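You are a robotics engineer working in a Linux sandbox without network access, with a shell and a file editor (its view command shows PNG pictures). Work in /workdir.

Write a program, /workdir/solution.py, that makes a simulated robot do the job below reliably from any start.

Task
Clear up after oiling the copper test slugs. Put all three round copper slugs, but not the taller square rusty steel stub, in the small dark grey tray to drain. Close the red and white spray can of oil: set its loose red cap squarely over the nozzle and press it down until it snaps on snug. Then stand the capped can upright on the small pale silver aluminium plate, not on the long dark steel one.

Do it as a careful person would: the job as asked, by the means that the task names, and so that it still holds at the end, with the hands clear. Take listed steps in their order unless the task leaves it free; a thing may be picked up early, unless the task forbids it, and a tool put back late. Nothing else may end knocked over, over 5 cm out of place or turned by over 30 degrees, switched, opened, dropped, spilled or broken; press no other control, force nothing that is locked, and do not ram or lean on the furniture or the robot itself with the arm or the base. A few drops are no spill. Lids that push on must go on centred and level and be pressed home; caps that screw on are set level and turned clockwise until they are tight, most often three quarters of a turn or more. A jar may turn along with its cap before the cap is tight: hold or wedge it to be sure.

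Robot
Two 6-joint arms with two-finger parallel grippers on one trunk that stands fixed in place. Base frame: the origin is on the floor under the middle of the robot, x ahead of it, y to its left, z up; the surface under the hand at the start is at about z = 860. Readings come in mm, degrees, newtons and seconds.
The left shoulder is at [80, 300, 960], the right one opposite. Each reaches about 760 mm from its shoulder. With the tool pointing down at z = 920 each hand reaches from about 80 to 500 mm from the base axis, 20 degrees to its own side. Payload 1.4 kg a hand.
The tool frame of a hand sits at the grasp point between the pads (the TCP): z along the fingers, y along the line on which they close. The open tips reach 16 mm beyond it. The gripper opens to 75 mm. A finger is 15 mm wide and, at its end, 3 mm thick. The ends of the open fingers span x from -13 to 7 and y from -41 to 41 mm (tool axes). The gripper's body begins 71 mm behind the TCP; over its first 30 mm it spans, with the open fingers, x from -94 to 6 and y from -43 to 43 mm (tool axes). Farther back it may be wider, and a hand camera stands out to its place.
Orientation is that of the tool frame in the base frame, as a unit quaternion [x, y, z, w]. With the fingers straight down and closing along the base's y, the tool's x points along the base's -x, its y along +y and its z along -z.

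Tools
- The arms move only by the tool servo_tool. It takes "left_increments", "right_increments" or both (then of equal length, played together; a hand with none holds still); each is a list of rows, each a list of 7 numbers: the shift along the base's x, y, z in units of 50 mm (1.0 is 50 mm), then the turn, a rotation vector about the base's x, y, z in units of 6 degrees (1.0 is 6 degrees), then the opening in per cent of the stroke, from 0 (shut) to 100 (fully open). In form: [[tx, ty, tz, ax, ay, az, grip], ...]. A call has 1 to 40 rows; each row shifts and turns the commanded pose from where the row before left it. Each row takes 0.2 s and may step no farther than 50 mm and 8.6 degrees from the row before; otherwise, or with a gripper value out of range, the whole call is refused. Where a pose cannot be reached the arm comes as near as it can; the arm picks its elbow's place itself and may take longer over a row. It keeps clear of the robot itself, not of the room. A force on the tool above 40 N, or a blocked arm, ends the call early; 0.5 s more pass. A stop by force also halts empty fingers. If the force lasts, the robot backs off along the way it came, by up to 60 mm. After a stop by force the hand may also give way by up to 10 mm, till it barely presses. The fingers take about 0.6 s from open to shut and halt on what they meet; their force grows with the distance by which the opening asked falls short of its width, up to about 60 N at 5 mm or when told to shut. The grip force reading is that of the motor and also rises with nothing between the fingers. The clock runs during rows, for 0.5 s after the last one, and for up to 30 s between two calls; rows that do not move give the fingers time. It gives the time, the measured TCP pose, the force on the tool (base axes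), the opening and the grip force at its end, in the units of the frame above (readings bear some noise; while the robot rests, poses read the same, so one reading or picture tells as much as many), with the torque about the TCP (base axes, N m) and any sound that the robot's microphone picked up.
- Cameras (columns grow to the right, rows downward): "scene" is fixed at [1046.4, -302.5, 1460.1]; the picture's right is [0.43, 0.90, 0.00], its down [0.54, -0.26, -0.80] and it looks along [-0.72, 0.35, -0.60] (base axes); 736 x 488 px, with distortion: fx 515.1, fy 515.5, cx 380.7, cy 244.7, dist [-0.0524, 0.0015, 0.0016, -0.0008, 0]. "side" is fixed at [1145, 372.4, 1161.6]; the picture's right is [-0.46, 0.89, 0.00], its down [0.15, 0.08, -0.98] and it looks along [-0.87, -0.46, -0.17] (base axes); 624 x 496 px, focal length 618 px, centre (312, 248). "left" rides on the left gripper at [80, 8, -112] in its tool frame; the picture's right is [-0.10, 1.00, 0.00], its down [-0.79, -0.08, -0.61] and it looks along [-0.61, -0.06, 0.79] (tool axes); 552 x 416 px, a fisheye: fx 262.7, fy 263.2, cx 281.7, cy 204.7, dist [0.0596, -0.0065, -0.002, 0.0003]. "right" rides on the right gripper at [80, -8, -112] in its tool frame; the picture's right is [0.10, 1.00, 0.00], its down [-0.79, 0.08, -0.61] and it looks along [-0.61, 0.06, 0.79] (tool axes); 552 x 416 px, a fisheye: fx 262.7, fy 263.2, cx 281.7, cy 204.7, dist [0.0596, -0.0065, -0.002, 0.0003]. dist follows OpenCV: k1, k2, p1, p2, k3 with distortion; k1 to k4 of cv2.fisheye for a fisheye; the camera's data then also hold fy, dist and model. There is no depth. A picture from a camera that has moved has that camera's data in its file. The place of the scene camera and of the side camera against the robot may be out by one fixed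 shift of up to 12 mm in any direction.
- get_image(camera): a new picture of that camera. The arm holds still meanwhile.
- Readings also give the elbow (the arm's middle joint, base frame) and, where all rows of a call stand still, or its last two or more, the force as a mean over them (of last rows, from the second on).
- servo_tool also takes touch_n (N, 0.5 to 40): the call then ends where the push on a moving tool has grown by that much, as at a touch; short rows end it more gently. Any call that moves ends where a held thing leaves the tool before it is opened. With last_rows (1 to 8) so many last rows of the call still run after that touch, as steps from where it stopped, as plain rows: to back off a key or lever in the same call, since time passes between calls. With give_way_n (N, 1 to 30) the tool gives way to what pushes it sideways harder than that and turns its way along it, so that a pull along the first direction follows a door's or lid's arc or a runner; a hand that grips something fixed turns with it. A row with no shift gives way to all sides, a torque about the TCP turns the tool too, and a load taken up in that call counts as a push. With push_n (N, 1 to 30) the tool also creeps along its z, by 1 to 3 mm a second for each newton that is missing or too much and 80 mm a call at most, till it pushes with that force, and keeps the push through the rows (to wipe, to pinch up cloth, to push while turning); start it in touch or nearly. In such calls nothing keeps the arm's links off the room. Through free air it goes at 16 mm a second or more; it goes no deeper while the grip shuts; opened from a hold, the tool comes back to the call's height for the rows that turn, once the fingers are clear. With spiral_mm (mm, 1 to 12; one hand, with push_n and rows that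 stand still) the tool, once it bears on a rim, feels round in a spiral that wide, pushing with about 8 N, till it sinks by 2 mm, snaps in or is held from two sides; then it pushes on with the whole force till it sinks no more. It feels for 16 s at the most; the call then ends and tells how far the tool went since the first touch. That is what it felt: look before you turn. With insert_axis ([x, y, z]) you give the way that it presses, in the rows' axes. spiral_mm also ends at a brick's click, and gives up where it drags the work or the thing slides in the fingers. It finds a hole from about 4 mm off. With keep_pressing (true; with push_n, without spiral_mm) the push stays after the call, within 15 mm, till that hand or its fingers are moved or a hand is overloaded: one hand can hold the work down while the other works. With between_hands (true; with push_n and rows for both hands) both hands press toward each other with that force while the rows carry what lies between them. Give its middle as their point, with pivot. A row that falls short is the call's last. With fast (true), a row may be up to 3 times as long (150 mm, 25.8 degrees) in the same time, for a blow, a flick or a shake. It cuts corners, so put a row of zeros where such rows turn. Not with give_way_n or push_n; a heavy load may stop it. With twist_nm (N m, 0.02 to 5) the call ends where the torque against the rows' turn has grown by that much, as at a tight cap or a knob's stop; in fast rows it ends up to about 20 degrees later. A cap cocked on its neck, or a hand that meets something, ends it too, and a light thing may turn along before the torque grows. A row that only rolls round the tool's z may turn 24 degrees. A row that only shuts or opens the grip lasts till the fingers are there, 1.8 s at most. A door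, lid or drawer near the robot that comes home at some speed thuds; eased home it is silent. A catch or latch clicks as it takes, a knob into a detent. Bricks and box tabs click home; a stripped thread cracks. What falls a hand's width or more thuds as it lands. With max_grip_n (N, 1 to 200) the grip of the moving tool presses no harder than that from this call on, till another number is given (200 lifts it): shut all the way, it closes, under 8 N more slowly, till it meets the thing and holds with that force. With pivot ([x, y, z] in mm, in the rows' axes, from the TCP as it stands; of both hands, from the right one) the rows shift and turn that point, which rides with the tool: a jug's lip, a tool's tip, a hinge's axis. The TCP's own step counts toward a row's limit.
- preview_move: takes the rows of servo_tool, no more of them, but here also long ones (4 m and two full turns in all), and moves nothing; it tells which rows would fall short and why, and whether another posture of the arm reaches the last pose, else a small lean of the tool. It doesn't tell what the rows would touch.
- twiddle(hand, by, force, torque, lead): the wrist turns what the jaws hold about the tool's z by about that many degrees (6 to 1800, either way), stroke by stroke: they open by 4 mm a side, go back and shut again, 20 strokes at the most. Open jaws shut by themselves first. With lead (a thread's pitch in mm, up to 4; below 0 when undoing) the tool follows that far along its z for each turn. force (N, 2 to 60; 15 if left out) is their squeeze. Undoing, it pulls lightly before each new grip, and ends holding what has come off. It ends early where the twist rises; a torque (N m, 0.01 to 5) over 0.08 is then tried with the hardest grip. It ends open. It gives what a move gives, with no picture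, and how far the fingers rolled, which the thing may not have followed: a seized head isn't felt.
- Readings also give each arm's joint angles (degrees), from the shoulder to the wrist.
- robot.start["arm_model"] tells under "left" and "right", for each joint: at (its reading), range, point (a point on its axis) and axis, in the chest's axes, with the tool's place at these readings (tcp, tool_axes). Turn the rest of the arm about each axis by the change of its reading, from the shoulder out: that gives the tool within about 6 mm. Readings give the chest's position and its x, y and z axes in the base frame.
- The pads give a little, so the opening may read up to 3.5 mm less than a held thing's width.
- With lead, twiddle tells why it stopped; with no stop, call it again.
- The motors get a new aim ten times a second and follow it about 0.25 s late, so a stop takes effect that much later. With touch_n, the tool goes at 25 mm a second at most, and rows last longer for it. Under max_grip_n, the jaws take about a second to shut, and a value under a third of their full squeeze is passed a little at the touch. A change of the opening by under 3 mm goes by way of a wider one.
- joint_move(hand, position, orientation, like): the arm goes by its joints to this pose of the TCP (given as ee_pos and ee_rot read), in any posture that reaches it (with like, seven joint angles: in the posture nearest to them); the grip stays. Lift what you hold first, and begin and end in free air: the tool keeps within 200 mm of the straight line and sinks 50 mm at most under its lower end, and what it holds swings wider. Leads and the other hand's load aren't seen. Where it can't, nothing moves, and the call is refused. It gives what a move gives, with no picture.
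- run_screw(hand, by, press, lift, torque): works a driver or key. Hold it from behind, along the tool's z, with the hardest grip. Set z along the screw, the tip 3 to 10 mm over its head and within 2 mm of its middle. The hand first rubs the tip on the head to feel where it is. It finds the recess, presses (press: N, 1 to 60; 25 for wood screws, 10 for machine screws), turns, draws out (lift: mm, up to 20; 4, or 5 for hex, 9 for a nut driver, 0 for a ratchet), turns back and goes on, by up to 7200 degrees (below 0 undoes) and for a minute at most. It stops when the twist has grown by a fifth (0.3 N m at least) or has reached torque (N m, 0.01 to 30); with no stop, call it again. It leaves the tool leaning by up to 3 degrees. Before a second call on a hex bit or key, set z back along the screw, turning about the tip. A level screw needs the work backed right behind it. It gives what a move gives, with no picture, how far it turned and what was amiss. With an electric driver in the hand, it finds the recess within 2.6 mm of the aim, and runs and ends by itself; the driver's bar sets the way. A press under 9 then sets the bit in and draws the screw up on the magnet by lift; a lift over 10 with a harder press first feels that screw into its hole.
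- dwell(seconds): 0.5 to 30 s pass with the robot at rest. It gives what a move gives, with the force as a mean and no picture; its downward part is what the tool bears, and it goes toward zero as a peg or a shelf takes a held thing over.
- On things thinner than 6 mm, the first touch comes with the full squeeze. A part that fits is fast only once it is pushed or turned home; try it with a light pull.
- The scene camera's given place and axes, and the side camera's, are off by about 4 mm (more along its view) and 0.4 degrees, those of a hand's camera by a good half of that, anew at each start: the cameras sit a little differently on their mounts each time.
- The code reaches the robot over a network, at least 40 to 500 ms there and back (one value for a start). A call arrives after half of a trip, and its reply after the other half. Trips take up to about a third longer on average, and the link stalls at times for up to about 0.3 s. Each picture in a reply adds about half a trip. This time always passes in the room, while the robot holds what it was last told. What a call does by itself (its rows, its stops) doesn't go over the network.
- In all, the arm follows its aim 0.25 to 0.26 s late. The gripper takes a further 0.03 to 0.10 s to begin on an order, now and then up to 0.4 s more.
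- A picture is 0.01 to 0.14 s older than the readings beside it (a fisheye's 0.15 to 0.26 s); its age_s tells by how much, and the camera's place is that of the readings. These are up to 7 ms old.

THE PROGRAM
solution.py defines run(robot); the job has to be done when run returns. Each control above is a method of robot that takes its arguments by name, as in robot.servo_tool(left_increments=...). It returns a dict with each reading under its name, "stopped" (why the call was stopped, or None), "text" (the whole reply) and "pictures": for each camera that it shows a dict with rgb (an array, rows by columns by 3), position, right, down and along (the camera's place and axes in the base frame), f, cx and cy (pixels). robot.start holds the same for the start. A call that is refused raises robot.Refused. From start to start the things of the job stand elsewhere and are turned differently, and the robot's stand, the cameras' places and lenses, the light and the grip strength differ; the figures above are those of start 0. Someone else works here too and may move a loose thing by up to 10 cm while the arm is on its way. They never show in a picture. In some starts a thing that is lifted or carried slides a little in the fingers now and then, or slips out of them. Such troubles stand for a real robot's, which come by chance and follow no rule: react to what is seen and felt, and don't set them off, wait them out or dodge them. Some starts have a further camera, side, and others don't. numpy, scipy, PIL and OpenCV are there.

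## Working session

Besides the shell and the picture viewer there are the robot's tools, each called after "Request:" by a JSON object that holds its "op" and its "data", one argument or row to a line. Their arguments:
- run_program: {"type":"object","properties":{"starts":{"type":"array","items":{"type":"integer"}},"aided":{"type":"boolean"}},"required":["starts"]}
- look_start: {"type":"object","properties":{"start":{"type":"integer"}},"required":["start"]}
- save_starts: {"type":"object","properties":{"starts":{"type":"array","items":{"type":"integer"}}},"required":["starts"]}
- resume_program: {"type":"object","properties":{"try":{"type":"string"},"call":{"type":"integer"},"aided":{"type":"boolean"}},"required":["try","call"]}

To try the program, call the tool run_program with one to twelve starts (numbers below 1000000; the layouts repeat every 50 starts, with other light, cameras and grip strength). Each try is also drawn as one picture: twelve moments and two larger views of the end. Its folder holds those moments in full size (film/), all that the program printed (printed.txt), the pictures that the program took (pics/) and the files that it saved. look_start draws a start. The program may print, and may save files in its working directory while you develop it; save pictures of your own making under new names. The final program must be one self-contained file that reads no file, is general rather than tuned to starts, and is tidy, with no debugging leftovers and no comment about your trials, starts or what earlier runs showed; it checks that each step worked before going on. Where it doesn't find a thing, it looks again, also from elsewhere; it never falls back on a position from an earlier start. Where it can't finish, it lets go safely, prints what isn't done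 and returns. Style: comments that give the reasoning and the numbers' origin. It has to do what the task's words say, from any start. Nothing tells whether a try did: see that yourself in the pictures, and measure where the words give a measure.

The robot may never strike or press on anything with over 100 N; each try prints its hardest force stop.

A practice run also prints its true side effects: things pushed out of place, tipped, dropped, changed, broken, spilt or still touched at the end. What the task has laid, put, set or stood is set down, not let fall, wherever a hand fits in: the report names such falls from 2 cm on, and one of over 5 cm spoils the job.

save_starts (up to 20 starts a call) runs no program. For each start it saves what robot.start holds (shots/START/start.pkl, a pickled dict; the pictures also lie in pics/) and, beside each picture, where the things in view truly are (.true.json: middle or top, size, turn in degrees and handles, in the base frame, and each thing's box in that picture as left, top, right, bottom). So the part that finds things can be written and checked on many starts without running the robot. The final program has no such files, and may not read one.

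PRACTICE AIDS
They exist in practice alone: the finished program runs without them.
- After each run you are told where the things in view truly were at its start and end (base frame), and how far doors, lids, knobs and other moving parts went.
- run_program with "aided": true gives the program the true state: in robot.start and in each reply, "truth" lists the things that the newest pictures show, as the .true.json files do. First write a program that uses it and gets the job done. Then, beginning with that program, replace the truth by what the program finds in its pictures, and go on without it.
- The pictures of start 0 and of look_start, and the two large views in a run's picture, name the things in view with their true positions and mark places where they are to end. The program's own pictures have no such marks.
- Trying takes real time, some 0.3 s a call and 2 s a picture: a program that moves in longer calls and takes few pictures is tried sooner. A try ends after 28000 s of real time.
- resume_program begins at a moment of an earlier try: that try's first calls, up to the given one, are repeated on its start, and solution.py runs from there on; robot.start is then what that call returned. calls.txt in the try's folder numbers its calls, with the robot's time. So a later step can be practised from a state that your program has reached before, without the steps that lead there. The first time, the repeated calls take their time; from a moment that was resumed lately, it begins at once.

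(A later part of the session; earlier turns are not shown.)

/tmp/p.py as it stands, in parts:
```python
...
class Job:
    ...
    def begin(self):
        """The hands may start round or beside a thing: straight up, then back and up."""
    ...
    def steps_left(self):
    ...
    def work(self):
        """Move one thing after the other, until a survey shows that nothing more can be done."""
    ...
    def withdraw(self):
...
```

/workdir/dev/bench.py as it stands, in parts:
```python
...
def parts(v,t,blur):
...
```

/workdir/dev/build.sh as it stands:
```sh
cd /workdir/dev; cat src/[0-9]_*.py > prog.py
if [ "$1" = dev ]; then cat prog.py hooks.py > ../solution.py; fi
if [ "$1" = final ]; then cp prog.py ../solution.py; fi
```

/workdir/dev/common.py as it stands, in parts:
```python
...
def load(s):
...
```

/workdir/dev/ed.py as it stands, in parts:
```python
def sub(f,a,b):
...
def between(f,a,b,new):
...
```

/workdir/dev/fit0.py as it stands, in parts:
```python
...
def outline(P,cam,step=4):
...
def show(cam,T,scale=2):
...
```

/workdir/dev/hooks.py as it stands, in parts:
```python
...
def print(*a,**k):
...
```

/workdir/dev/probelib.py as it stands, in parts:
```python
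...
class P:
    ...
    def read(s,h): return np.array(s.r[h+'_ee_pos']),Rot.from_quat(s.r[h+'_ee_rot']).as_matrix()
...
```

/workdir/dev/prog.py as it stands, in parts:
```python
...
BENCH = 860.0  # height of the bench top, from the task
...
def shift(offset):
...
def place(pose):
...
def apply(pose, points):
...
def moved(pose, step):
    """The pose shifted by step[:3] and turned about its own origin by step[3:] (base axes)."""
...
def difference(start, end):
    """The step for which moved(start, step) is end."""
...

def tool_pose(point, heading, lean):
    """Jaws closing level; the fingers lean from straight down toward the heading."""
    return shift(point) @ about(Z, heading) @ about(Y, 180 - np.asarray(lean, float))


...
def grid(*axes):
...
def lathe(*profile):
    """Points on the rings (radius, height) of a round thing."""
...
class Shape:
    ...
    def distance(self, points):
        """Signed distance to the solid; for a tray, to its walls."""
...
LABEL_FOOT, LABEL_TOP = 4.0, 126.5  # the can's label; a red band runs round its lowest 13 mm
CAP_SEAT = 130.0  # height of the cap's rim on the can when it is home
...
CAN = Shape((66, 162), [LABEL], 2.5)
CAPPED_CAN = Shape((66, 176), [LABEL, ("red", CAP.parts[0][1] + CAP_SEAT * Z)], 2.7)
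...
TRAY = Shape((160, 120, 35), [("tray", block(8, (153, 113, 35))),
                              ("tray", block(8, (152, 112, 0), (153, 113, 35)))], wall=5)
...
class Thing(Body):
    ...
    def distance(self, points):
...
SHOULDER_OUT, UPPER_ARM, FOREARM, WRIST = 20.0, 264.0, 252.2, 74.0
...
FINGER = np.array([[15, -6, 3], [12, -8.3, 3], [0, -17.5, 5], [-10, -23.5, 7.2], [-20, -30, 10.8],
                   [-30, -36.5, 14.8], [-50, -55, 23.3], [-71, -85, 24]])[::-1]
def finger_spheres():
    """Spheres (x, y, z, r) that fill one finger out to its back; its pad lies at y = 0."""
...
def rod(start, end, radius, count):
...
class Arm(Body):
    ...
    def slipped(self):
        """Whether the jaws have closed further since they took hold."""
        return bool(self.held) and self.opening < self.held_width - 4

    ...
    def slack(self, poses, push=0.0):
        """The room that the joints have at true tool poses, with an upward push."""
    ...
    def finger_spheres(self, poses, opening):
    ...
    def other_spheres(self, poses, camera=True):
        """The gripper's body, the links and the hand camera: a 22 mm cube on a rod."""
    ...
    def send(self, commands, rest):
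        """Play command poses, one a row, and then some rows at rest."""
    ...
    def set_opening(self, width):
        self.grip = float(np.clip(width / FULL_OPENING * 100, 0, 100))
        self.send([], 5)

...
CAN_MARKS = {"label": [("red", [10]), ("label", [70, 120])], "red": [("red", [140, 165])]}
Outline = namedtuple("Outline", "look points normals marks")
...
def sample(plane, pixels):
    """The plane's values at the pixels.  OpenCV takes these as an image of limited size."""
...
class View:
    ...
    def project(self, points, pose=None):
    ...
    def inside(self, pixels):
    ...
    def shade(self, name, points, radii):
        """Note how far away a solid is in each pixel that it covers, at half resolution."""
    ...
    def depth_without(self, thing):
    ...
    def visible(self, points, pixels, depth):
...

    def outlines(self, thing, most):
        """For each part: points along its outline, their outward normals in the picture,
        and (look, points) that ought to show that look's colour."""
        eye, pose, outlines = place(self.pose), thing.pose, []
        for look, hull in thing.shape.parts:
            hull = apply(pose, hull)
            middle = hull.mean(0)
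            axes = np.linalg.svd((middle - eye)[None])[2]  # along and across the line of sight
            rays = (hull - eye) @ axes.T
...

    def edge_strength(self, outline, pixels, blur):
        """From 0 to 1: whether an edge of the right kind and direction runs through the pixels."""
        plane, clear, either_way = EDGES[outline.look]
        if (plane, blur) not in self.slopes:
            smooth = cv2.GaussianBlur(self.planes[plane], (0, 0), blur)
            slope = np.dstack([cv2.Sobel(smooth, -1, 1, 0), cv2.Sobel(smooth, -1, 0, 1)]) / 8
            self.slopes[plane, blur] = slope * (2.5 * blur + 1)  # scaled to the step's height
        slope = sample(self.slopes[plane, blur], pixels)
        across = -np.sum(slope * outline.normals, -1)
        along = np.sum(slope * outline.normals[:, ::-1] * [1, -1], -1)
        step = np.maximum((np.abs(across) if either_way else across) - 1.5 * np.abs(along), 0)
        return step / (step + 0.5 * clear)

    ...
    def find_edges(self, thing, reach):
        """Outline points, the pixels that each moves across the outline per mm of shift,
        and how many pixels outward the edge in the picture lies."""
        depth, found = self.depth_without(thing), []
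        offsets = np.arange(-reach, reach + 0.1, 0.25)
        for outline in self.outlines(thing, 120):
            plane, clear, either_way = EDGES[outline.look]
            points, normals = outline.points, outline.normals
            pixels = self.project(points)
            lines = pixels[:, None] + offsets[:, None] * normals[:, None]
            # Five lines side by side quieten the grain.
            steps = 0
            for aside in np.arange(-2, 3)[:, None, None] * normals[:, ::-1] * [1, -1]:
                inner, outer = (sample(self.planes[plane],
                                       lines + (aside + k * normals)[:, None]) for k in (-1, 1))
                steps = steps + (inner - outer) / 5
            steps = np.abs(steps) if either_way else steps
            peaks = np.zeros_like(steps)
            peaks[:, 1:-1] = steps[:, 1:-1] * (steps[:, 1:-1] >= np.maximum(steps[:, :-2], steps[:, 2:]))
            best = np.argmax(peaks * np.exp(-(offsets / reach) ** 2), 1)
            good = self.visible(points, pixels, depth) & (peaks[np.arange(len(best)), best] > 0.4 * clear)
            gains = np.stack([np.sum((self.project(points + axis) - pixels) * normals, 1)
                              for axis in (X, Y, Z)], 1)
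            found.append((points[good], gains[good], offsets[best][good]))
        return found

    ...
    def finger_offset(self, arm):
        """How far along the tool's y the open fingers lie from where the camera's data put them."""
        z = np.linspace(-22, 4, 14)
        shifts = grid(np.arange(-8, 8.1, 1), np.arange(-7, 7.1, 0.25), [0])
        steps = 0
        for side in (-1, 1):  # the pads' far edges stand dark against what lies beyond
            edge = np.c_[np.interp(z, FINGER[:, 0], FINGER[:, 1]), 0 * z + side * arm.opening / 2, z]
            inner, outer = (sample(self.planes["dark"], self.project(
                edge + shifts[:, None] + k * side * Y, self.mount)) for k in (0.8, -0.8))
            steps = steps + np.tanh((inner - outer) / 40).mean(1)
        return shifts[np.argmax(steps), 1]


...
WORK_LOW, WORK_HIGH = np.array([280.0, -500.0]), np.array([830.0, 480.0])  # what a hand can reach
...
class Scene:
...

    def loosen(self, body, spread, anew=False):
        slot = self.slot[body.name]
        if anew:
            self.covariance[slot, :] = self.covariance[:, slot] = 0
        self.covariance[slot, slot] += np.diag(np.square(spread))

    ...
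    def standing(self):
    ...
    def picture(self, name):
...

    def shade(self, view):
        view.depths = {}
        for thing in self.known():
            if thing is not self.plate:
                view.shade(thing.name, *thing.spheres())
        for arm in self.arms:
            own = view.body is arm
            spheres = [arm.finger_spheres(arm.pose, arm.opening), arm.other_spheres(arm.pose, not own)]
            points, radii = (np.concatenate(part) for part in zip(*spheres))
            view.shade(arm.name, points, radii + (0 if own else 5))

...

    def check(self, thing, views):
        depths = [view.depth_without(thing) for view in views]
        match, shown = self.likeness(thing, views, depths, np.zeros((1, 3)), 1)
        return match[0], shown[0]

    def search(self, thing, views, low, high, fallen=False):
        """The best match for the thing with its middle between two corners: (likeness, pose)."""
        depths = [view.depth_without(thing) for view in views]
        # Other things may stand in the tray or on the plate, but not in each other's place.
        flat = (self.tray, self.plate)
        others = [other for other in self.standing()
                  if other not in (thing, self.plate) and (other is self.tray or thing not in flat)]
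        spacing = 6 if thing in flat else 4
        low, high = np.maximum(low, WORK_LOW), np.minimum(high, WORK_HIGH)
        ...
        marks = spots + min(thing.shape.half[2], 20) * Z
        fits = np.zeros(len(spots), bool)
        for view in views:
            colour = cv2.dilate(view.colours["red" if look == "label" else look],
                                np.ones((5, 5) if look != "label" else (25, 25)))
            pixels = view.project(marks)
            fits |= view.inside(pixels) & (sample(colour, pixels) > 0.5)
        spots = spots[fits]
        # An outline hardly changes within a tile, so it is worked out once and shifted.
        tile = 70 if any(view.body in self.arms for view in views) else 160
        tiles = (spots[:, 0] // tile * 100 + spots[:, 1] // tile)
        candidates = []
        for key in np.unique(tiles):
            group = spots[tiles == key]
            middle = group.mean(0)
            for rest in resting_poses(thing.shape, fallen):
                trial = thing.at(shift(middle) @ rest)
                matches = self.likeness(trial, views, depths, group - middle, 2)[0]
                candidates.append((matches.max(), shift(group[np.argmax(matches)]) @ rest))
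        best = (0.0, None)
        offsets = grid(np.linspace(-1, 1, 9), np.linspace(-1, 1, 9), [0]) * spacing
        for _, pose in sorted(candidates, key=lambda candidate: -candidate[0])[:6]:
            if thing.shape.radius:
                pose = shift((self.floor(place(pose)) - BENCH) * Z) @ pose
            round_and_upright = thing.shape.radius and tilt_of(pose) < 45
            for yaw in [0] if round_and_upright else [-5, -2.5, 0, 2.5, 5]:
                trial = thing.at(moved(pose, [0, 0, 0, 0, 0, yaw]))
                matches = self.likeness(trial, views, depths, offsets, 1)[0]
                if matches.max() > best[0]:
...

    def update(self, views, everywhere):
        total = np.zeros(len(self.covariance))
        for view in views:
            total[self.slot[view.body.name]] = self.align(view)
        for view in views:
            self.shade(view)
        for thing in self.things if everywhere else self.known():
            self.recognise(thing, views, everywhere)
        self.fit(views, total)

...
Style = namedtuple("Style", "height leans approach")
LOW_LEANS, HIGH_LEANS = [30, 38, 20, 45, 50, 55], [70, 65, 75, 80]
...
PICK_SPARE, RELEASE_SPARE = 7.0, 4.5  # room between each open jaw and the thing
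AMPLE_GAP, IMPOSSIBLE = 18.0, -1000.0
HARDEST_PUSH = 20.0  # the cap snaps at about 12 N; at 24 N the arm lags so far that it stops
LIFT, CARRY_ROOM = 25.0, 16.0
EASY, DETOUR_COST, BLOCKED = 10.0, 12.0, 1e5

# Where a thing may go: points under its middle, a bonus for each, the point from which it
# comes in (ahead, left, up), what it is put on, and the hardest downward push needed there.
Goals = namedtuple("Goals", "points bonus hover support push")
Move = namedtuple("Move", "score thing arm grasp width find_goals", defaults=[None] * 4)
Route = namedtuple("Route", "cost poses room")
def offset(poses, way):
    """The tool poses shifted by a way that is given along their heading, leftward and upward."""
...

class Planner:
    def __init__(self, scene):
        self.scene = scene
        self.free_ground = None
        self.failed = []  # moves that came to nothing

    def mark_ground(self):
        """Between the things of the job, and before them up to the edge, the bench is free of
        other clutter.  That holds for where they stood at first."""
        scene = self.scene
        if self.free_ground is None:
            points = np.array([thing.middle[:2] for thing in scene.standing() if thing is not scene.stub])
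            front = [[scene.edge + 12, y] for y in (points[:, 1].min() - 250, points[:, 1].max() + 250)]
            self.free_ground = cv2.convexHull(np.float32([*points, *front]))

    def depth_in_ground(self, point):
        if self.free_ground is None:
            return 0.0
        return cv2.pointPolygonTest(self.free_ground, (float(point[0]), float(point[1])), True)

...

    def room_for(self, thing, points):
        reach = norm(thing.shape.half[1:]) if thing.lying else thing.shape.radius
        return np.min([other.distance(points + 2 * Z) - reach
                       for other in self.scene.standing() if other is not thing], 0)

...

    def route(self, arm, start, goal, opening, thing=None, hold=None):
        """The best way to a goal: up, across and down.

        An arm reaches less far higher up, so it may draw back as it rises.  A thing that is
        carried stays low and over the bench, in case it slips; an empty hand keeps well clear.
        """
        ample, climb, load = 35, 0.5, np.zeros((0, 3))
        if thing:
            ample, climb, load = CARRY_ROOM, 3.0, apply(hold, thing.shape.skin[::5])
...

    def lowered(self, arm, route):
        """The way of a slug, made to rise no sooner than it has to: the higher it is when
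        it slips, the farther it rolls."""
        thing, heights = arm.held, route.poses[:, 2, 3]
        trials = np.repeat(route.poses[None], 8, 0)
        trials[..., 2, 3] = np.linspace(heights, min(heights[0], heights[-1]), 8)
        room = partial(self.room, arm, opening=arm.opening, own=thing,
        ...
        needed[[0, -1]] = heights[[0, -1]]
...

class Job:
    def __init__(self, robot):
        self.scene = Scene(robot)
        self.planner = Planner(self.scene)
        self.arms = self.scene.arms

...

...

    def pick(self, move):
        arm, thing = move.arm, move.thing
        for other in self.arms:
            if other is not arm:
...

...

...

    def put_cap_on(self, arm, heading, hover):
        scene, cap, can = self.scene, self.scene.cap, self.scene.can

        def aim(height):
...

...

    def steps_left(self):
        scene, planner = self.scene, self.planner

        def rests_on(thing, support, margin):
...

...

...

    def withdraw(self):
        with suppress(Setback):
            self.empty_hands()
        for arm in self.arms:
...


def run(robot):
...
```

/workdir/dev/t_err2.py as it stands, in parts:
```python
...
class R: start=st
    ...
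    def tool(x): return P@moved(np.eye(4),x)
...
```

```bash
cd /workdir/dev; cat > mkresume.py <<'E'
"""mkresume.py RUN CALL SRC: replay a recorded try up to a call, and write a solution.py that goes on from there."""
import sys,pickle,glob,io,base64,zlib,types
d=glob.glob('/workdir/runs/%s*'%sys.argv[1])[0]; N=int(sys.argv[2]); start,calls=pickle.load(open(d+'/calls.pkl','rb'))
m=types.ModuleType('pm'); sys.modules['pm']=m; exec(open(sys.argv[3]).read(),m.__dict__)
class Done(BaseException): pass
class R:
    class Refused(Exception): pass
    def __init__(s): s.start=start; s.i=0
    def nxt(s,kind):
        if s.i>=N: raise Done
        assert calls[s.i][0]==kind,s.i
        s.i+=1; return calls[s.i-1][2]
    def get_image(s,camera): return s.nxt('image')
    def servo_tool(s,**k): return s.nxt('servo')
r=R(); job=m.Job(r)
try: job.begin(); job.work()
except Done: pass
job.planner.failed=[]
for a in job.arms: a.reply={k:v for k,v in a.reply.items() if k not in('pictures','truth')}
SH={id(v):k for k,v in m.__dict__.items() if isinstance(v,m.Shape)}
class P(pickle.Pickler):
    def persistent_id(s,o): return 'robot' if o is r else SH.get(id(o))
b=io.BytesIO(); P(b).dump(job)
tail='''
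import base64,zlib,io
class _U(pickle.Unpickler):
    def find_class(s,mod,name): return globals()[name] if mod=='pm' else super().find_class(mod,name)
    def persistent_load(s,k): return s.robot if k=='robot' else globals()[k]
def _run(robot):
    u=_U(io.BytesIO(zlib.decompress(base64.b64decode(%r)))); u.robot=robot; job=u.load()
    job.work(); job.withdraw(); print([s.undone for s in job.steps_left()])
'''%base64.b64encode(zlib.compress(b.getvalue()))
open('/workdir/solution.py','w').write(open('prog.py').read()+open('hooks.py').read()+tail)
print('ok',len(tail),[(a.name,a.held and a.held.name,a.opening,a.push,a.grip) for a in job.arms])
E
export OMP_NUM_THREADS=1 OPENBLAS_NUM_THREADS=1; time python mkresume.py 019_start54 132 /tmp/p.py
```

```text
Planning anew: the tall slug has been moved.
Planning anew: the can has slipped.
ok 25413 [('left', 'can', 12.7, 0.0, 0.0), ('right', None, 38.1, 0, 50.66666666666667)]
real	2m23.920s
user	2m23.126s
sys	0m0.333s
```

Request:
{"op": "resume_program", "data": {
  "try": "019_start54",
  "call": 132,
  "aided": true
}}

```text
start 54: the program ran to its end; ended at 620 s after 237 calls; force stops 0; side effects: none; picture: runs/022_start54/film.png
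truly, at the start (base frame, mm): tall copper slug middle [584.0, 35.0, 889.0], turned 132.0 degrees; offcut tray middle [710.0, -70.0, 877.0], turned 72.0 degrees; medium copper slug middle [533.0, 13.0, 877.0], turned 175.0 degrees; short copper slug middle [645.0, 82.0, 875.0], turned -25.0 degrees; lid middle [590.0, 193.0, 883.0], turned -90.0 degrees; penetrating oil can middle [563.0, -120.0, 941.0], turned 87.0 degrees; aluminium coupon middle [656.0, -248.0, 862.0], turned 107.0 degrees; tool chest key middle [499.0, -340.0, 765.0], turned to 0.0 degrees (shut 0.0, open 90.0); rusty steel stub middle [696.0, 191.0, 916.0], turned -80.0 degrees; top tool chest drawer middle [674.0, -340.0, 691.0], slid to 0.0 (shut 0.0, open 380.0); second tool chest drawer middle [674.0, -340.0, 616.0], slid to 0.0 (shut 0.0, open 380.0)
truly, at the end (base frame, mm): tall copper slug middle [690.0, -49.0, 893.0], turned 124.0 degrees; offcut tray middle [711.0, -70.0, 877.0], turned 72.0 degrees; medium copper slug middle [670.0, -101.0, 881.0], turned 151.0 degrees; short copper slug middle [710.0, -112.0, 879.0], turned -60.0 degrees; lid middle [653.0, -249.0, 1017.0], turned -136.0 degrees; penetrating oil can middle [653.0, -249.0, 945.0], turned 72.0 degrees; aluminium coupon middle [656.0, -248.0, 862.0], turned 107.0 degrees; tool chest key middle [499.0, -340.0, 765.0], turned to 0.0 degrees (shut 0.0, open 90.0); rusty steel stub middle [696.0, 191.0, 916.0], turned -80.0 degrees
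truly, parts that move: tool chest key turns from 0 (shut) to 90 (open) degrees: 0 at the start, 0 to 0 on the way, 0 at the end; top tool chest drawer slides from 0 (shut) to 380 (open) mm: 0 at the start, 0 to 0 on the way, 0 at the end; second tool chest drawer slides from 0 (shut) to 380 (open) mm: 0 at the start, 0 to 0 on the way, 0 at the end; G-clamp pad slides from 0 (shut) to 70 (open) mm: 50 at the start, 50 to 50 on the way, 50 at the end; third tool chest drawer slides from 0 (shut) to 380 (open) mm: 0 at the start, 0 to 0 on the way, 0 at the end
[]
```

```bash
cd /workdir/dev; head -24 ../runs/022_start54/log.txt | cut -c1-250; export OMP_NUM_THREADS=1 OPENBLAS_NUM_THREADS=1; sed -n 153,162p ../runs/019_start63/calls.txt; python mkresume.py 019_start63 157 /tmp/p.py
```

```text
set_opening left 0 -> 12.8 force 60 0.0s
  L1 c3 t269 can*:0.67>>58 cap:0.78[-3,2,0] tal:0.82 fir:0.78 sec:0.76 tra:0.53 stu:0.61 pla:0.69[1,-4,0] 0.8s
      at [ 566.5  127.5 1016.1] lag [-0.2 -0.  -0.   0.  -0.1  0.2] err [-11.2  16.3   6.3   0.6  -1.7  -2.8] held [77.2 -0.3  2.1] tilt 0.2
set_opening left 75 -> 75.0 force 0 0.0s
  L2 c12 t281 can:0.65[-2,1,0] cap:0.84[-3,2,0] tal:0.76 fir:0.69 sec:0.78 tra:0.52 stu:0.62 pla:0.59[1,-4,0] 1.0s
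  L3 c12 t281 can:0.65[-3,1,0] cap:0.84[-3,2,0] tal:0.76 fir:0.69 sec:0.78 tra:0.52 stu:0.62 pla:0.59[1,-4,0] 0.9s
next_move can left score -18 lean 70 head -19 relay {'near': array([556.8,  -5. , 860. ])} 1.1s
set_opening left 75 -> 75.0 force 0 0.0s
  L4 c17 t291 can:0.72[-3,1,0] cap:0.81[-3,2,0] tal:0.82 fir:0.78 sec:0.78 tra:0.50 stu:0.54 pla:0.63[1,-4,0] 2.1s
      at [487.1 159.9 991.5] lag [-0.4 -0.4  6.2 -0.  -0.5 -0.1] err [-11.6  16.8   7.3   0.3  -1.5  -2.8] 
  L5 c20 t295 can:0.74[-2,1,0] cap:0.81[-3,2,0] tal:0.83 fir:0.78 sec:0.78 tra:0.47 stu:0.50 pla:0.62[1,-3,0] 2.0s
      at [482.3 156.7 981. ] lag [-0.3  0.7  5.9 -0.1 -0.2 -0.3] err [-12.2  16.9   7.1   0.3  -1.6  -2.8] 
  L6 c24 t301 can:0.64[-2,1,0] cap:0.80[-3,2,0] tal:0.80 fir:0.78 sec:0.78 tra:0.45 stu:0.54 pla:0.62[1,-3,0] 2.1s
      at [549.8 130.9 957.8] lag [ 0.5 -0.8  1.5  0.   0.   0.1] err [-12.2  15.5   6.5   0.4  -1.5  -2.8] 
set_opening left 0 -> 64.9 force 60 0.0s
  L7 c29 t308 can*:0.59[-3,2,0] cap:0.82[-3,2,0] tal:0.82 fir:0.78 sec:0.72 tra:0.49 stu:0.56 pla:0.65[1,-3,0] 0.5s
      at [549.5 132.1 975.3] lag [ 0.2  0.3 -4.5  0.5  1.4  0.1] err [-12.1  15.6   5.4   0.3  -1.   -2.9] held [16.9 -0.1  4. ] tilt 1.9
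  L8 c32 t312 can*:0.63 cap:0.82[-3,3,0] tal:0.80 fir:0.72 sec:0.78 tra:0.45 stu:0.53 pla:0.70[1,-3,0] 1.9s
      at [554.9  -7.2 992.4] lag [-2.9  1.6  8.9 -0.1  0.3  0.3] err [-9.4 15.1  5.3  0.3 -1.  -2.7] held [16.7 -0.2  3.9] tilt 0.2
set_opening left 75 -> 75.0 force 0 0.0s
  L9 c44 t330 can:0.73 cap:0.82[-2,3,0] tal:0.77 fir:0.74 sec:0.79 tra:0.46 stu:0.56 pla:0.68[1,-3,0] 1.9s
      at [501.2  28.4 975.8] lag [ 4.6 -2.4  3.6  0.   0.7 -0. ] err [-11.6  15.5   4.7  -0.   -1.9  -3. ] 
next_move first small slug left score -18 lean 55 head -19 relay {'near': array([ 538.3, -140. ,  860. ])} 2.6s
set_opening left 43 -> 43.2 force 0 0.0s
153 311.8 s servo_tool
154 311.9 s get_image
155 312.1 s get_image
156 314.8 s servo_tool
157 316.4 s servo_tool
158 316.5 s get_image
159 316.7 s get_image
160 319.5 s servo_tool
161 320.7 s servo_tool
162 322.5 s servo_tool
Planning anew: stopped in row 9 (right hand): the held thing left the tool; the commanded pose is now the measured one.
The first small slug has slipped out of the right hand.
Planning anew: the can has slipped.
ok 30269 [('left', 'can', 14.1, 0.0, 0.0), ('right', None, 38.0, 0, 50.66666666666667)]
```

Request:
{"op": "resume_program", "data": {
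  "try": "019_start63",
  "call": 157,
  "aided": true
}}

```text
start 63: the program ran to its end; ended at 607 s after 197 calls; force stops 0; side effects: none; picture: runs/023_start63/film.png
truly, at the start (base frame, mm): tall copper slug middle [664.0, 58.0, 889.0], turned -29.0 degrees; offcut tray middle [703.0, -135.0, 877.0], turned -86.0 degrees; medium copper slug middle [535.0, -44.0, 877.0], turned -179.0 degrees; short copper slug middle [517.0, 95.0, 875.0], turned 63.0 degrees; lid middle [540.0, 166.0, 883.0], turned -90.0 degrees; penetrating oil can middle [503.0, -140.0, 941.0], turned 88.0 degrees; aluminium coupon middle [608.0, -266.0, 862.0], turned 0.0 degrees; tool chest key middle [449.0, -240.0, 765.0], turned to 0.0 degrees (shut 0.0, open 90.0); rusty steel stub middle [646.0, 164.0, 916.0], turned -80.0 degrees; top tool chest drawer middle [624.0, -240.0, 691.0], slid to 0.0 (shut 0.0, open 380.0); second tool chest drawer middle [624.0, -240.0, 616.0], slid to 0.0 (shut 0.0, open 380.0); third tool chest drawer middle [615.0, -240.0, 518.0], slid to 0.0 (shut 0.0, open 380.0)
truly, at the end (base frame, mm): tall copper slug middle [724.0, -145.0, 893.0], turned -61.0 degrees; offcut tray middle [703.0, -135.0, 877.0], turned -86.0 degrees; medium copper slug middle [684.0, -115.0, 881.0], turned 136.0 degrees; short copper slug middle [692.0, -168.0, 879.0], turned 35.0 degrees; lid middle [609.0, -268.0, 1017.0], turned -140.0 degrees; penetrating oil can middle [609.0, -268.0, 945.0], turned 71.0 degrees; aluminium coupon middle [608.0, -266.0, 862.0], turned 0.0 degrees; tool chest key middle [449.0, -240.0, 765.0], turned to 0.0 degrees (shut 0.0, open 90.0); rusty steel stub middle [646.0, 164.0, 916.0], turned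 -80.0 degrees
truly, parts that move: tool chest key turns from 0 (shut) to 90 (open) degrees: 0 at the start, 0 to 0 on the way, 0 at the end; top tool chest drawer slides from 0 (shut) to 380 (open) mm: 0 at the start, 0 to 0 on the way, 0 at the end; second tool chest drawer slides from 0 (shut) to 380 (open) mm: 0 at the start, 0 to 0 on the way, 0 at the end; third tool chest drawer slides from 0 (shut) to 380 (open) mm: 0 at the start, 0 to 0 on the way, 0 at the end; G-clamp pad slides from 0 (shut) to 70 (open) mm: 50 at the start, 50 to 50 on the way, 50 at the end; G-clamp screw turns from 0 (shut) to 12600 (open) degrees: 9000 at the start, 9000 to 9000 on the way, 9000 at the end
Planning anew: stopped in row 10 (left hand): the held thing left the tool; the commanded pose is now the measured one.
The tall slug has slipped out of the left hand.
[]
```

```bash
cd /workdir/dev; for f in src/*.py; do awk -v f=$f 'length>100{print f":"NR": "$0}' $f; done; python -m pyflakes prog.py 2>&1 | head; python -m pycodestyle --max-line-length=100 prog.py 2>&1 | head -5; cat ed.py
```

```text
src/2_arm.py:46:                 3: np.vstack([rod(0 * Z, WRIST * Z, 38, 3), rod([-40, 0, WRIST], [-72, 0, WRIST], 40, 2)])}
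src/2_arm.py:168:         return np.minimum(norm(steps[..., :3], axis=-1) + 4 * norm(steps[..., 3:], axis=-1), 400) / 20
src/2_arm.py:171:         """Follow the readings.  Their error arises mostly in the wrist, so it rides with the tool."""
src/2_arm.py:227:             before, aim = aim, moved(aims[i], steps[i] * (way - knots[i]) / (knots[i + 1] - knots[i]))
src/3_view.py:6:          "rust": ("dark", 7, True), "steel": ("dark", 7, True), "plate": ("dark", 5, True), "label": ("dark", 5, True)}
src/3_view.py:133:             marks = [(look, np.vstack([middle + (points[1, ::3] - middle) * k for k in (0.4, 0.8)]))]
src/3_view.py:203:             peaks[:, 1:-1] = steps[:, 1:-1] * (steps[:, 1:-1] >= np.maximum(steps[:, :-2], steps[:, 2:]))
src/3_view.py:205:             good = self.visible(points, pixels, depth) & (peaks[np.arange(len(best)), best] > 0.4 * clear)
src/3_view.py:216:         seen = self.visible(points, self.project(points), np.minimum.reduce([*self.depths.values()]))
src/3_view.py:228:             edge = np.c_[np.interp(z, FINGER[:, 0], FINGER[:, 1]), 0 * z + side * arm.opening / 2, z]
src/4_scene.py:94:             spheres = [arm.finger_spheres(arm.pose, arm.opening), arm.other_spheres(arm.pose, not own)]
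src/4_scene.py:119:                 scores += view.edge_strength(outline, view.project(outline.points, poses), blur).sum(1)
src/4_scene.py:192:         spots = grid(np.arange(low[0], high[0], spacing), np.arange(low[1], high[1], spacing), [BENCH])
src/4_scene.py:295:         views = [self.picture(name) for name in ("scene", *{*self.cameras} - {"scene"}, "left", "right")]
src/5_planner.py:12:           CAN: Style(100, HIGH_LEANS, [-70, 0, 15]), CAPPED_CAN: Style(105, HIGH_LEANS, [-70, 0, 15])}
src/5_planner.py:72:             points = np.array([thing.middle[:2] for thing in scene.standing() if thing is not scene.stub])
src/5_planner.py:73:             front = [[scene.edge + 12, y] for y in (points[:, 1].min() - 250, points[:, 1].max() + 250)]
src/5_planner.py:242:                     best = move._replace(score=score, find_goals=partial(self.bench_spots, near=point))
src/5_planner.py:324:             ends = [offset(pose, [-slope * rise, 0, rise]) for pose, rise in zip((start, goal), rises)]
src/5_planner.py:337:                                     for pose, step, share in zip(waypoints, steps, shares)] + [[goal]])
src/6_job.py:35:             route = self.planner.route(arm, arm.target, goal, arm.opening, thing, thing and thing.local)
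src/6_job.py:86:                 arm.go([tool_pose(np.multiply(point, [1, arm.side, 1]), heading * arm.side, 40)], speed=300)
src/6_job.py:194:                     arm.go([shift((aim(hover) - arm.target)[2, 3] * Z) @ arm.target], push=0, speed=60)
python3.13: No module named pyflakes
python3.13: No module named pycodestyle
def sub(f,a,b):
    f=[g for g in __import__('glob').glob('/workdir/dev/src/%s*'%f)][0]; s=open(f).read(); assert s.count(a)==1,(f,a,s.count(a)); open(f,'w').write(s.replace(a,b))
def between(f,a,b,new):
    f=[g for g in __import__('glob').glob('/workdir/dev/src/%s*'%f)][0]; s=open(f).read(); i=s.index(a); j=s.index(b,i) if b else len(s); open(f,'w').write(s[:i]+new+s[j:])
```

```bash
cd /workdir/dev; cat > t_same.py <<'E'
"""t_same.py RUN..: the current prog.py must send the very rows that a recorded try sent."""
import sys,pickle,glob,numpy as np,prog
def go(name):
    d=glob.glob('/workdir/runs/%s*'%name)[0]; start,calls=pickle.load(open(d+'/calls.pkl','rb'))
    class Stop(BaseException): pass
    class R:
        class Refused(Exception): pass
        def __init__(s): s.start=start; s.i=0; s.worst=0
        def nxt(s,kind):
            if s.i>=len(calls) or calls[s.i][0]!=kind: raise Stop('kind')
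            s.i+=1; return calls[s.i-1]
        def get_image(s,camera):
            c=s.nxt('image')
            if c[1]!=camera: raise Stop('camera')
            return c[2]
        def servo_tool(s,**k):
            c=s.nxt('servo'); (a,ra),=k.items(); (b,rb),=c[1].items()
            if a!=b or len(ra)!=len(rb): raise Stop('rows')
            s.worst=max(s.worst,np.abs(np.array(ra)-rb).max()); return c[2]
    r=R()
    try: prog.run(r); why='end'
    except Stop as e: why='DIVERGED %s'%e
    return name,why,r.i,len(calls),r.worst
if __name__=='__main__':
    from multiprocessing import Pool
    for r in Pool(2).imap(go,sys.argv[1:]): print(r)
E
python - <<'E'
from ed import *
# ---- arm
sub('2','''                3: np.vstack([rod(0 * Z, WRIST * Z, 38, 3), rod([-40, 0, WRIST], [-72, 0, WRIST], 40, 2)])}''',
'''                3: np.vstack([rod(0 * Z, WRIST * Z, 38, 3),
                              rod([-40, 0, WRIST], [-72, 0, WRIST], 40, 2)])}''')
sub('2','''        return np.minimum(norm(steps[..., :3], axis=-1) + 4 * norm(steps[..., 3:], axis=-1), 400) / 20''',
'''        way = norm(steps[..., :3], axis=-1) + 4 * norm(steps[..., 3:], axis=-1)
        return np.minimum(way, 400) / 20''')
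sub('2','''"""Follow the readings.  Their error arises mostly in the wrist, so it rides with the tool."""''',
'''"""Follow the readings.  Their error lies mostly in the wrist: it rides with the tool."""''')
sub('2','''            before, aim = aim, moved(aims[i], steps[i] * (way - knots[i]) / (knots[i + 1] - knots[i]))''',
'''            step = steps[i] * (way - knots[i]) / (knots[i + 1] - knots[i])
            before, aim = aim, moved(aims[i], step)''')
sub('2','''        self.send([], 5)''','''        self.send([], 5)  # the fingers start up to 0.4 s late and take 0.6 s: five rows''')
sub('2','''        """Whether the jaws have closed further since they took hold."""''',
'''        """Whether the jaws have closed further since they took hold than the pads can give."""''')
# ---- view
sub('3','''         "rust": ("dark", 7, True), "steel": ("dark", 7, True), "plate": ("dark", 5, True), "label": ("dark", 5, True)}''',
'''         "rust": ("dark", 7, True), "steel": ("dark", 7, True), "plate": ("dark", 5, True),
         "label": ("dark", 5, True)}''')
between('3','    def outlines(self','    def edge_strength','''    def silhouette(self, hull, most):
        """Points about 4 pixels apart round a convex hull, each between two close neighbours."""
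        eye = place(self.pose)
        axes = np.linalg.svd((hull.mean(0) - eye)[None])[2]  # along and across the line of sight
        rays = (hull - eye) @ axes.T
        flat = 1000 * rays[:, 1:] / np.maximum(np.abs(rays[:, :1]), 1)
        corners = hull[cv2.convexHull(flat.astype(np.float32), returnPoints=False)[:, 0]]
        corners = np.vstack([corners, corners[:1]])
        rays = (corners - eye) / norm(corners - eye, axis=1, keepdims=True)
        way = np.r_[0, np.cumsum(norm(np.diff(rays, axis=0), axis=1))] * self.focal[0]
        stops = np.linspace(0, way[-1], int(np.clip(way[-1] / 4, 20, most)), endpoint=False)
        stops = (stops + np.array([[-0.7], [0], [0.7]])) % way[-1]
        return np.stack([np.interp(stops, way, corners[:, i]) for i in range(3)], -1)

    def can_front(self, pose, look, points):
        """Of the label's top edge and of the cap's rim only the near halves show.  Gives the
        silhouette with its far half of those mirrored to the front, and the marks there."""
        local = apply(inv(pose), points)
        toward = place(inv(pose) @ self.pose) * [1, 1, 0]
        toward /= norm(toward)
        hidden = ((local[1, :, 2] > LABEL_TOP - 0.01) & (local[1, :, 2] < CAP_SEAT + 0.01)
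                  & (local[1] @ toward < 0))
        local[:, hidden] -= 2 * (local[:, hidden] @ toward)[..., None] * toward
        front = lathe((32.5, 0))[::2]
        front = front[front @ toward > 18]
        marks = [(kind, apply(pose, np.vstack([front + height * Z for height in heights])))
                 for kind, heights in CAN_MARKS[look]]
        return apply(pose, local), marks

    def outlines(self, thing, most):
        """For each part: points along its outline, their outward normals in the picture,
        and marks, that is (look, points) that ought to show that look's colour."""
        pose, outlines = thing.pose, []
        for look, hull in thing.shape.parts:
            hull = apply(pose, hull)
            middle, points = hull.mean(0), self.silhouette(hull, most)
            if thing.shape in (CAN, CAPPED_CAN):
                points, marks = self.can_front(pose, look, points)
            elif thing.shape is TRAY and not outlines:
                marks = []  # through its opening the slugs may show
            else:
                spokes = points[1, ::3] - middle
                marks = [(look, np.vstack([middle + 0.4 * spokes, middle + 0.8 * spokes]))]
            before, pixels, after = self.project(points)
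            normals = (after - before)[:, ::-1] * [1, -1]
            normals /= norm(normals, axis=1, keepdims=True) + 1e-9
            normals *= np.sign(np.sum(normals * (pixels - self.project(middle[None]))))
            outlines.append(Outline(look, points[1], normals, marks))
        return outlines

''')
sub('3','''            peaks = np.zeros_like(steps)
            peaks[:, 1:-1] = steps[:, 1:-1] * (steps[:, 1:-1] >= np.maximum(steps[:, :-2], steps[:, 2:]))
            best = np.argmax(peaks * np.exp(-(offsets / reach) ** 2), 1)
            good = self.visible(points, pixels, depth) & (peaks[np.arange(len(best)), best] > 0.4 * clear)
''','''            peaks, within = np.zeros_like(steps), steps[:, 1:-1]
            peaks[:, 1:-1] = within * (within >= np.maximum(steps[:, :-2], steps[:, 2:]))
            best = np.argmax(peaks * np.exp(-(offsets / reach) ** 2), 1)  # strong and near
            strong = peaks[np.arange(len(best)), best] > 0.4 * clear
            good = strong & self.visible(points, pixels, depth)
''')
sub('3','''        seen = self.visible(points, self.project(points), np.minimum.reduce([*self.depths.values()]))
''','''        depth = np.minimum.reduce([*self.depths.values()])
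        seen = self.visible(points, self.project(points), depth)
''')
sub('3','''        z = np.linspace(-22, 4, 14)
''','''        z = np.linspace(-22, 4, 14)
        x = np.interp(z, FINGER[:, 0], FINGER[:, 1])
''')
sub('3','''np.c_[np.interp(z, FINGER[:, 0], FINGER[:, 1]), 0 * z + side * arm.opening / 2, z]''','''np.c_[x, 0 * z + side * arm.opening / 2, z]''')
# ---- scene
sub('4','''            spheres = [arm.finger_spheres(arm.pose, arm.opening), arm.other_spheres(arm.pose, not own)]
''','''            spheres = [arm.finger_spheres(arm.pose, arm.opening),
                       arm.other_spheres(arm.pose, camera=not own)]
''')
sub('4','''                scores += view.edge_strength(outline, view.project(outline.points, poses), blur).sum(1)
''','''                pixels = view.project(outline.points, poses)
                scores += view.edge_strength(outline, pixels, blur).sum(1)
''')
between('4','    def search(self','        # An outline hardly','''    def likely_spots(self, thing, views, low, high, spacing):
        """Spots between two corners that are not taken, and where a view shows the right colour."""
        low, high = np.maximum(low, WORK_LOW), np.minimum(high, WORK_HIGH)
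        spots = grid(*(np.arange(a, b, spacing) for a, b in zip(low, high)), [BENCH])
        # Other things may stand in the tray or on the plate, but not in each other's place.
        flat = thing in (self.tray, self.plate)
        for other in self.standing():
            if other not in (thing, self.plate) and (other is self.tray or not flat):
                spots = spots[other.distance(spots + 15 * Z) > min(thing.shape.half[:2]) - 6]
        # The can is told by its red band, which lies a radius before its middle.
        look = thing.shape.parts[0][0]
        look, leeway = ("red", 25) if look == "label" else (look, 5)
        marks = spots + min(thing.shape.half[2], 20) * Z
        fits = np.zeros(len(spots), bool)
        for view in views:
            colour = cv2.dilate(view.colours[look], np.ones((leeway, leeway)))
            pixels = view.project(marks)
            fits |= view.inside(pixels) & (sample(colour, pixels) > 0.5)
        return spots[fits]

    def search(self, thing, views, low, high, fallen=False):
        """The best match for the thing with its middle between two corners: (likeness, pose)."""
        depths = [view.depth_without(thing) for view in views]
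        spacing = 6 if thing in (self.tray, self.plate) else 4  # 3 or 2 of the scene's pixels
        spots = self.likely_spots(thing, views, low, high, spacing)
''')
sub('4','''        tiles = (spots[:, 0] // tile * 100 + spots[:, 1] // tile)''','''        tiles = spots[:, 0] // tile * 100 + spots[:, 1] // tile''')
sub('4','''        best = (0.0, None)
        offsets = grid(np.linspace(-1, 1, 9)''','''        # The best few are tried again, finely and in sharper pictures.
        best = (0.0, None)
        offsets = grid(np.linspace(-1, 1, 9)''')
sub('4','''        views = [self.picture(name) for name in ("scene", *{*self.cameras} - {"scene"}, "left", "right")]
''','''        names = ["scene", *self.cameras.keys() - {"scene"}, "left", "right"]
        views = [self.picture(name) for name in names]
''')
sub('4','''    def loosen(self, body, spread, anew=False):
''','''    def loosen(self, body, spread, anew=False):
        """Make a pose less sure by three shifts and three turns; anew, it forgets what it knew."""
''')
sub('4','''    def shade(self, view):
''','''    def shade(self, view):
        """Work out what hides what in a view."""
''')
sub('4','''    def check(self, thing, views):
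''','''    def check(self, thing, views):
        """The likeness of the thing where it is thought to be, and how much of it shows."""
''')
sub('4','''    def update(self, views, everywhere):
''','''    def update(self, views, everywhere):
        """Bring the views into register, make sure of each thing, and then refine all together."""
''')
# ---- planner
sub('5','''          CAN: Style(100, HIGH_LEANS, [-70, 0, 15]), CAPPED_CAN: Style(105, HIGH_LEANS, [-70, 0, 15])}''',
'''          CAN: Style(100, HIGH_LEANS, [-70, 0, 15]),
          CAPPED_CAN: Style(105, HIGH_LEANS, [-70, 0, 15])}''')
between('5','AMPLE_GAP, IMPOSSIBLE =','# Where a thing may go','''HARDEST_PUSH = 20.0  # the cap snaps at about 12 N; at 24 N the arm lags so far that it stops
LIFT, CARRY_ROOM = 25.0, 16.0  # a laden hand sags by up to 12 mm, and must still be clear
# Plans are scored in mm of room.  A gap beyond the hand's greatest error is no better than that;
# under EASY it is worth looking for a detour, which brings the risks of one more move.
AMPLE_GAP, EASY, DETOUR_COST, IMPOSSIBLE = 18.0, 10.0, 12.0, -1000.0
BLOCKED = 1e5  # the cost of a way that touches something

''')
sub('5','''class Planner:
    def __init__''','''class Planner:
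    """Chooses grasps, places and ways by the room that they leave round the arm and its load."""

    def __init__''')
between('5','        if self.free_ground is None:\n            points =','    def depth_in_ground','''        if self.free_ground is None:
            points = np.array([thing.middle[:2] for thing in scene.standing()
                               if thing is not scene.stub])
            ends = points[:, 1].min() - 250, points[:, 1].max() + 250
            front = [[scene.edge + 12, y] for y in ends]
            self.free_ground = cv2.convexHull(np.float32([*points, *front]))

''')
sub('5','''    def room_for(self, thing, points):
''','''    def room_for(self, thing, points):
        """The gap to the nearest other thing, if the thing stood at each of the points."""
''')
sub('5','''                    best = move._replace(score=score, find_goals=partial(self.bench_spots, near=point))
''','''                    find_goals = partial(self.bench_spots, near=point)
                    best = move._replace(score=score, find_goals=find_goals)
''')
between('5','    def route(self','    def lowered','''    def waypoints(self, start, goal, laden):
        """(cost, poses) for ways up, across and down, some with a detour, the cheapest first.

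        An arm reaches less far higher up, so it may draw back as it rises.  A thing that is
        carried stays low and over the bench, in case it slips.
        """
        low, ways = min(start[2, 3], goal[2, 3]), []
        aside = np.cross(place(goal) - place(start), Z)
        aside /= norm(aside) + 1e-9
        for height, slope, detour in itertools.product(np.arange(low, max(low + 1, 1140), 20),
                                                       (0, 0.4, 0.8, 1.2), (0, -70, 70, -140, 140)):
            rises = [max(height - pose[2, 3], 0) for pose in (start, goal)]
            ends = [offset(pose, [-slope * rise, 0, rise])
                    for pose, rise in zip((start, goal), rises)]
            via = shift(detour * aside) @ moved(ends[0], difference(*ends) / 2)
            cost = (3 if laden else 0.5) * (height - low) + abs(detour) + 0.3 * slope * sum(rises)
            if detour and (laden or height < 1000):  # the clutter on the bench is lower than that
                cost += 10 * max(-self.depth_in_ground(place(via)), 0)
            ways.append((cost, [start, ends[0], via, ends[1], goal]))
        return sorted(ways, key=lambda way: way[0])

    def route(self, arm, start, goal, opening, thing=None, hold=None):
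        """The best way to a goal.  An empty hand goes fast, so it keeps well clear."""
        ample, load = 35, np.zeros((0, 3))
        if thing:
            ample, load = CARRY_ROOM, apply(hold, thing.shape.skin[::5])
        best = Route(np.inf, None, None)
        for cost, waypoints in self.waypoints(start, goal, laden=thing is not None):
            if cost >= best.cost:
                break
            poses = in_steps(waypoints, 15)
            room = self.room(arm, poses, opening, own=thing, load=load)
            # The joints need no margin for errors of sight: 8 degrees are ample for them.
            gaps = np.minimum(room, arm.slack(poses) * ample / 16)
            # The ends may be tight already; that is no fault of the way.
            wanted = np.minimum.reduce([np.full(len(poses), ample)] + [
                gaps[i] + 0.2 * norm(place(poses) - place(poses[i]), axis=1) for i in (0, -1)])
            cost += np.sum(np.maximum(wanted - gaps, 0) ** 2) * 60 / ample
            cost += BLOCKED * (gaps.min() < min(gaps[0], gaps[-1], 2) - 2)
            if cost < best.cost:
                best = Route(cost, poses, room)
        return best

''')
sub('1','''def tool_pose(point''','''def in_steps(waypoints, longest):
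    """Poses along the straight lines through the waypoints, a limited way apart."""
    poses = []
    for start, end in zip(waypoints, waypoints[1:]):
        step = difference(start, end)
        shares = np.linspace(0, 1, int(norm(step) / longest) + 1, endpoint=False)
        poses.append(moved(start, np.outer(shares, step)))
    return np.concatenate(poses + [waypoints[-1:]])


def tool_pose(point''')
# ---- job
sub('6','''            route = self.planner.route(arm, arm.target, goal, arm.opening, thing, thing and thing.local)
''','''            hold = thing.local if thing else None
            route = self.planner.route(arm, arm.target, goal, arm.opening, thing, hold)
''')
sub('6','''                arm.go([tool_pose(np.multiply(point, [1, arm.side, 1]), heading * arm.side, 40)], speed=300)
''','''                lookout = tool_pose(np.multiply(point, [1, arm.side, 1]), heading * arm.side, 40)
                arm.go([lookout], speed=300)
''')
sub('6','''                    arm.go([shift((aim(hover) - arm.target)[2, 3] * Z) @ arm.target], push=0, speed=60)
''','''                    rise = (aim(hover) - arm.target)[2, 3]
                    arm.go([shift(rise * Z) @ arm.target], push=0, speed=60)
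''')
sub('6','''class Job:
    def __init__''','''class Job:
    """Carries the plans out, and checks each of them by sight, by the jaws or by ear."""

    def __init__''')
sub('6','''    def pick(self, move):
''','''    def pick(self, move):
        """Close in on a thing by sight, check by the jaws' width that they have it, and lift it."""
''')
sub('6','''    def put_cap_on(self, arm, heading, hover):
''','''    def put_cap_on(self, arm, heading, hover):
        """Centre the cap, level, over the nozzle, and press ever harder until it is heard to snap."""
''')
sub('6','''    def steps_left(self):
''','''    def steps_left(self):
        """The steps of the task that the estimates don't show as done, in the task's order."""
''')
sub('6','''    def withdraw(self):
''','''    def withdraw(self):
        """End with both hands empty and clear of everything."""
''')
E
sh build.sh; awk 'length>100{print NR": "$0}' prog.py; export OMP_NUM_THREADS=1 OPENBLAS_NUM_THREADS=1; time python t_same.py 020_start104 020_start66
```

```text
1664:         """Centre the cap, level, over the nozzle, and press ever harder until it is heard to snap."""
('020_start104', 'DIVERGED rows', 242, 299, np.float64(0.006006479028074242))
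('020_start66', 'end', 248, 248, np.float64(0.01565012067669014))
real	3m11.944s
user	5m39.181s
sys	0m0.405s
```

```bash
cd /workdir/dev; export OMP_NUM_THREADS=1 OPENBLAS_NUM_THREADS=1; sed 's/numpy as np,prog$/numpy as np,prog_020 as prog/' t_same.py > t_same0.py; time python t_same0.py 020_start104 020_start66
```

```text
('020_start104', 'end', 299, 299, 0)
('020_start66', 'end', 248, 248, 0)
real	3m14.202s
user	5m33.529s
sys	0m0.354s
```

```bash
cd /workdir/dev; export OMP_NUM_THREADS=1 OPENBLAS_NUM_THREADS=1; python - <<'E'
from ed import *
sub('3','''        toward = place(inv(pose) @ self.pose) * [1, 1, 0]''','''        toward = apply(inv(pose), place(self.pose)[None])[0] * [1, 1, 0]''')
sub('6','''"""Centre the cap, level, over the nozzle, and press ever harder until it is heard to snap."""''','''"""Centre the cap, level, over the nozzle; press ever harder until it is heard to snap."""''')
E
sh build.sh; time python t_same.py 020_start104 020_start66
```

```text
('020_start104', 'end', 299, 299, 0)
('020_start66', 'end', 248, 248, 0)
real	3m28.674s
user	5m56.173s
sys	0m0.410s
```

```bash
cd /workdir/dev; sh build.sh dev; cp prog.py prog_024.py
```

```text
(no output)
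```

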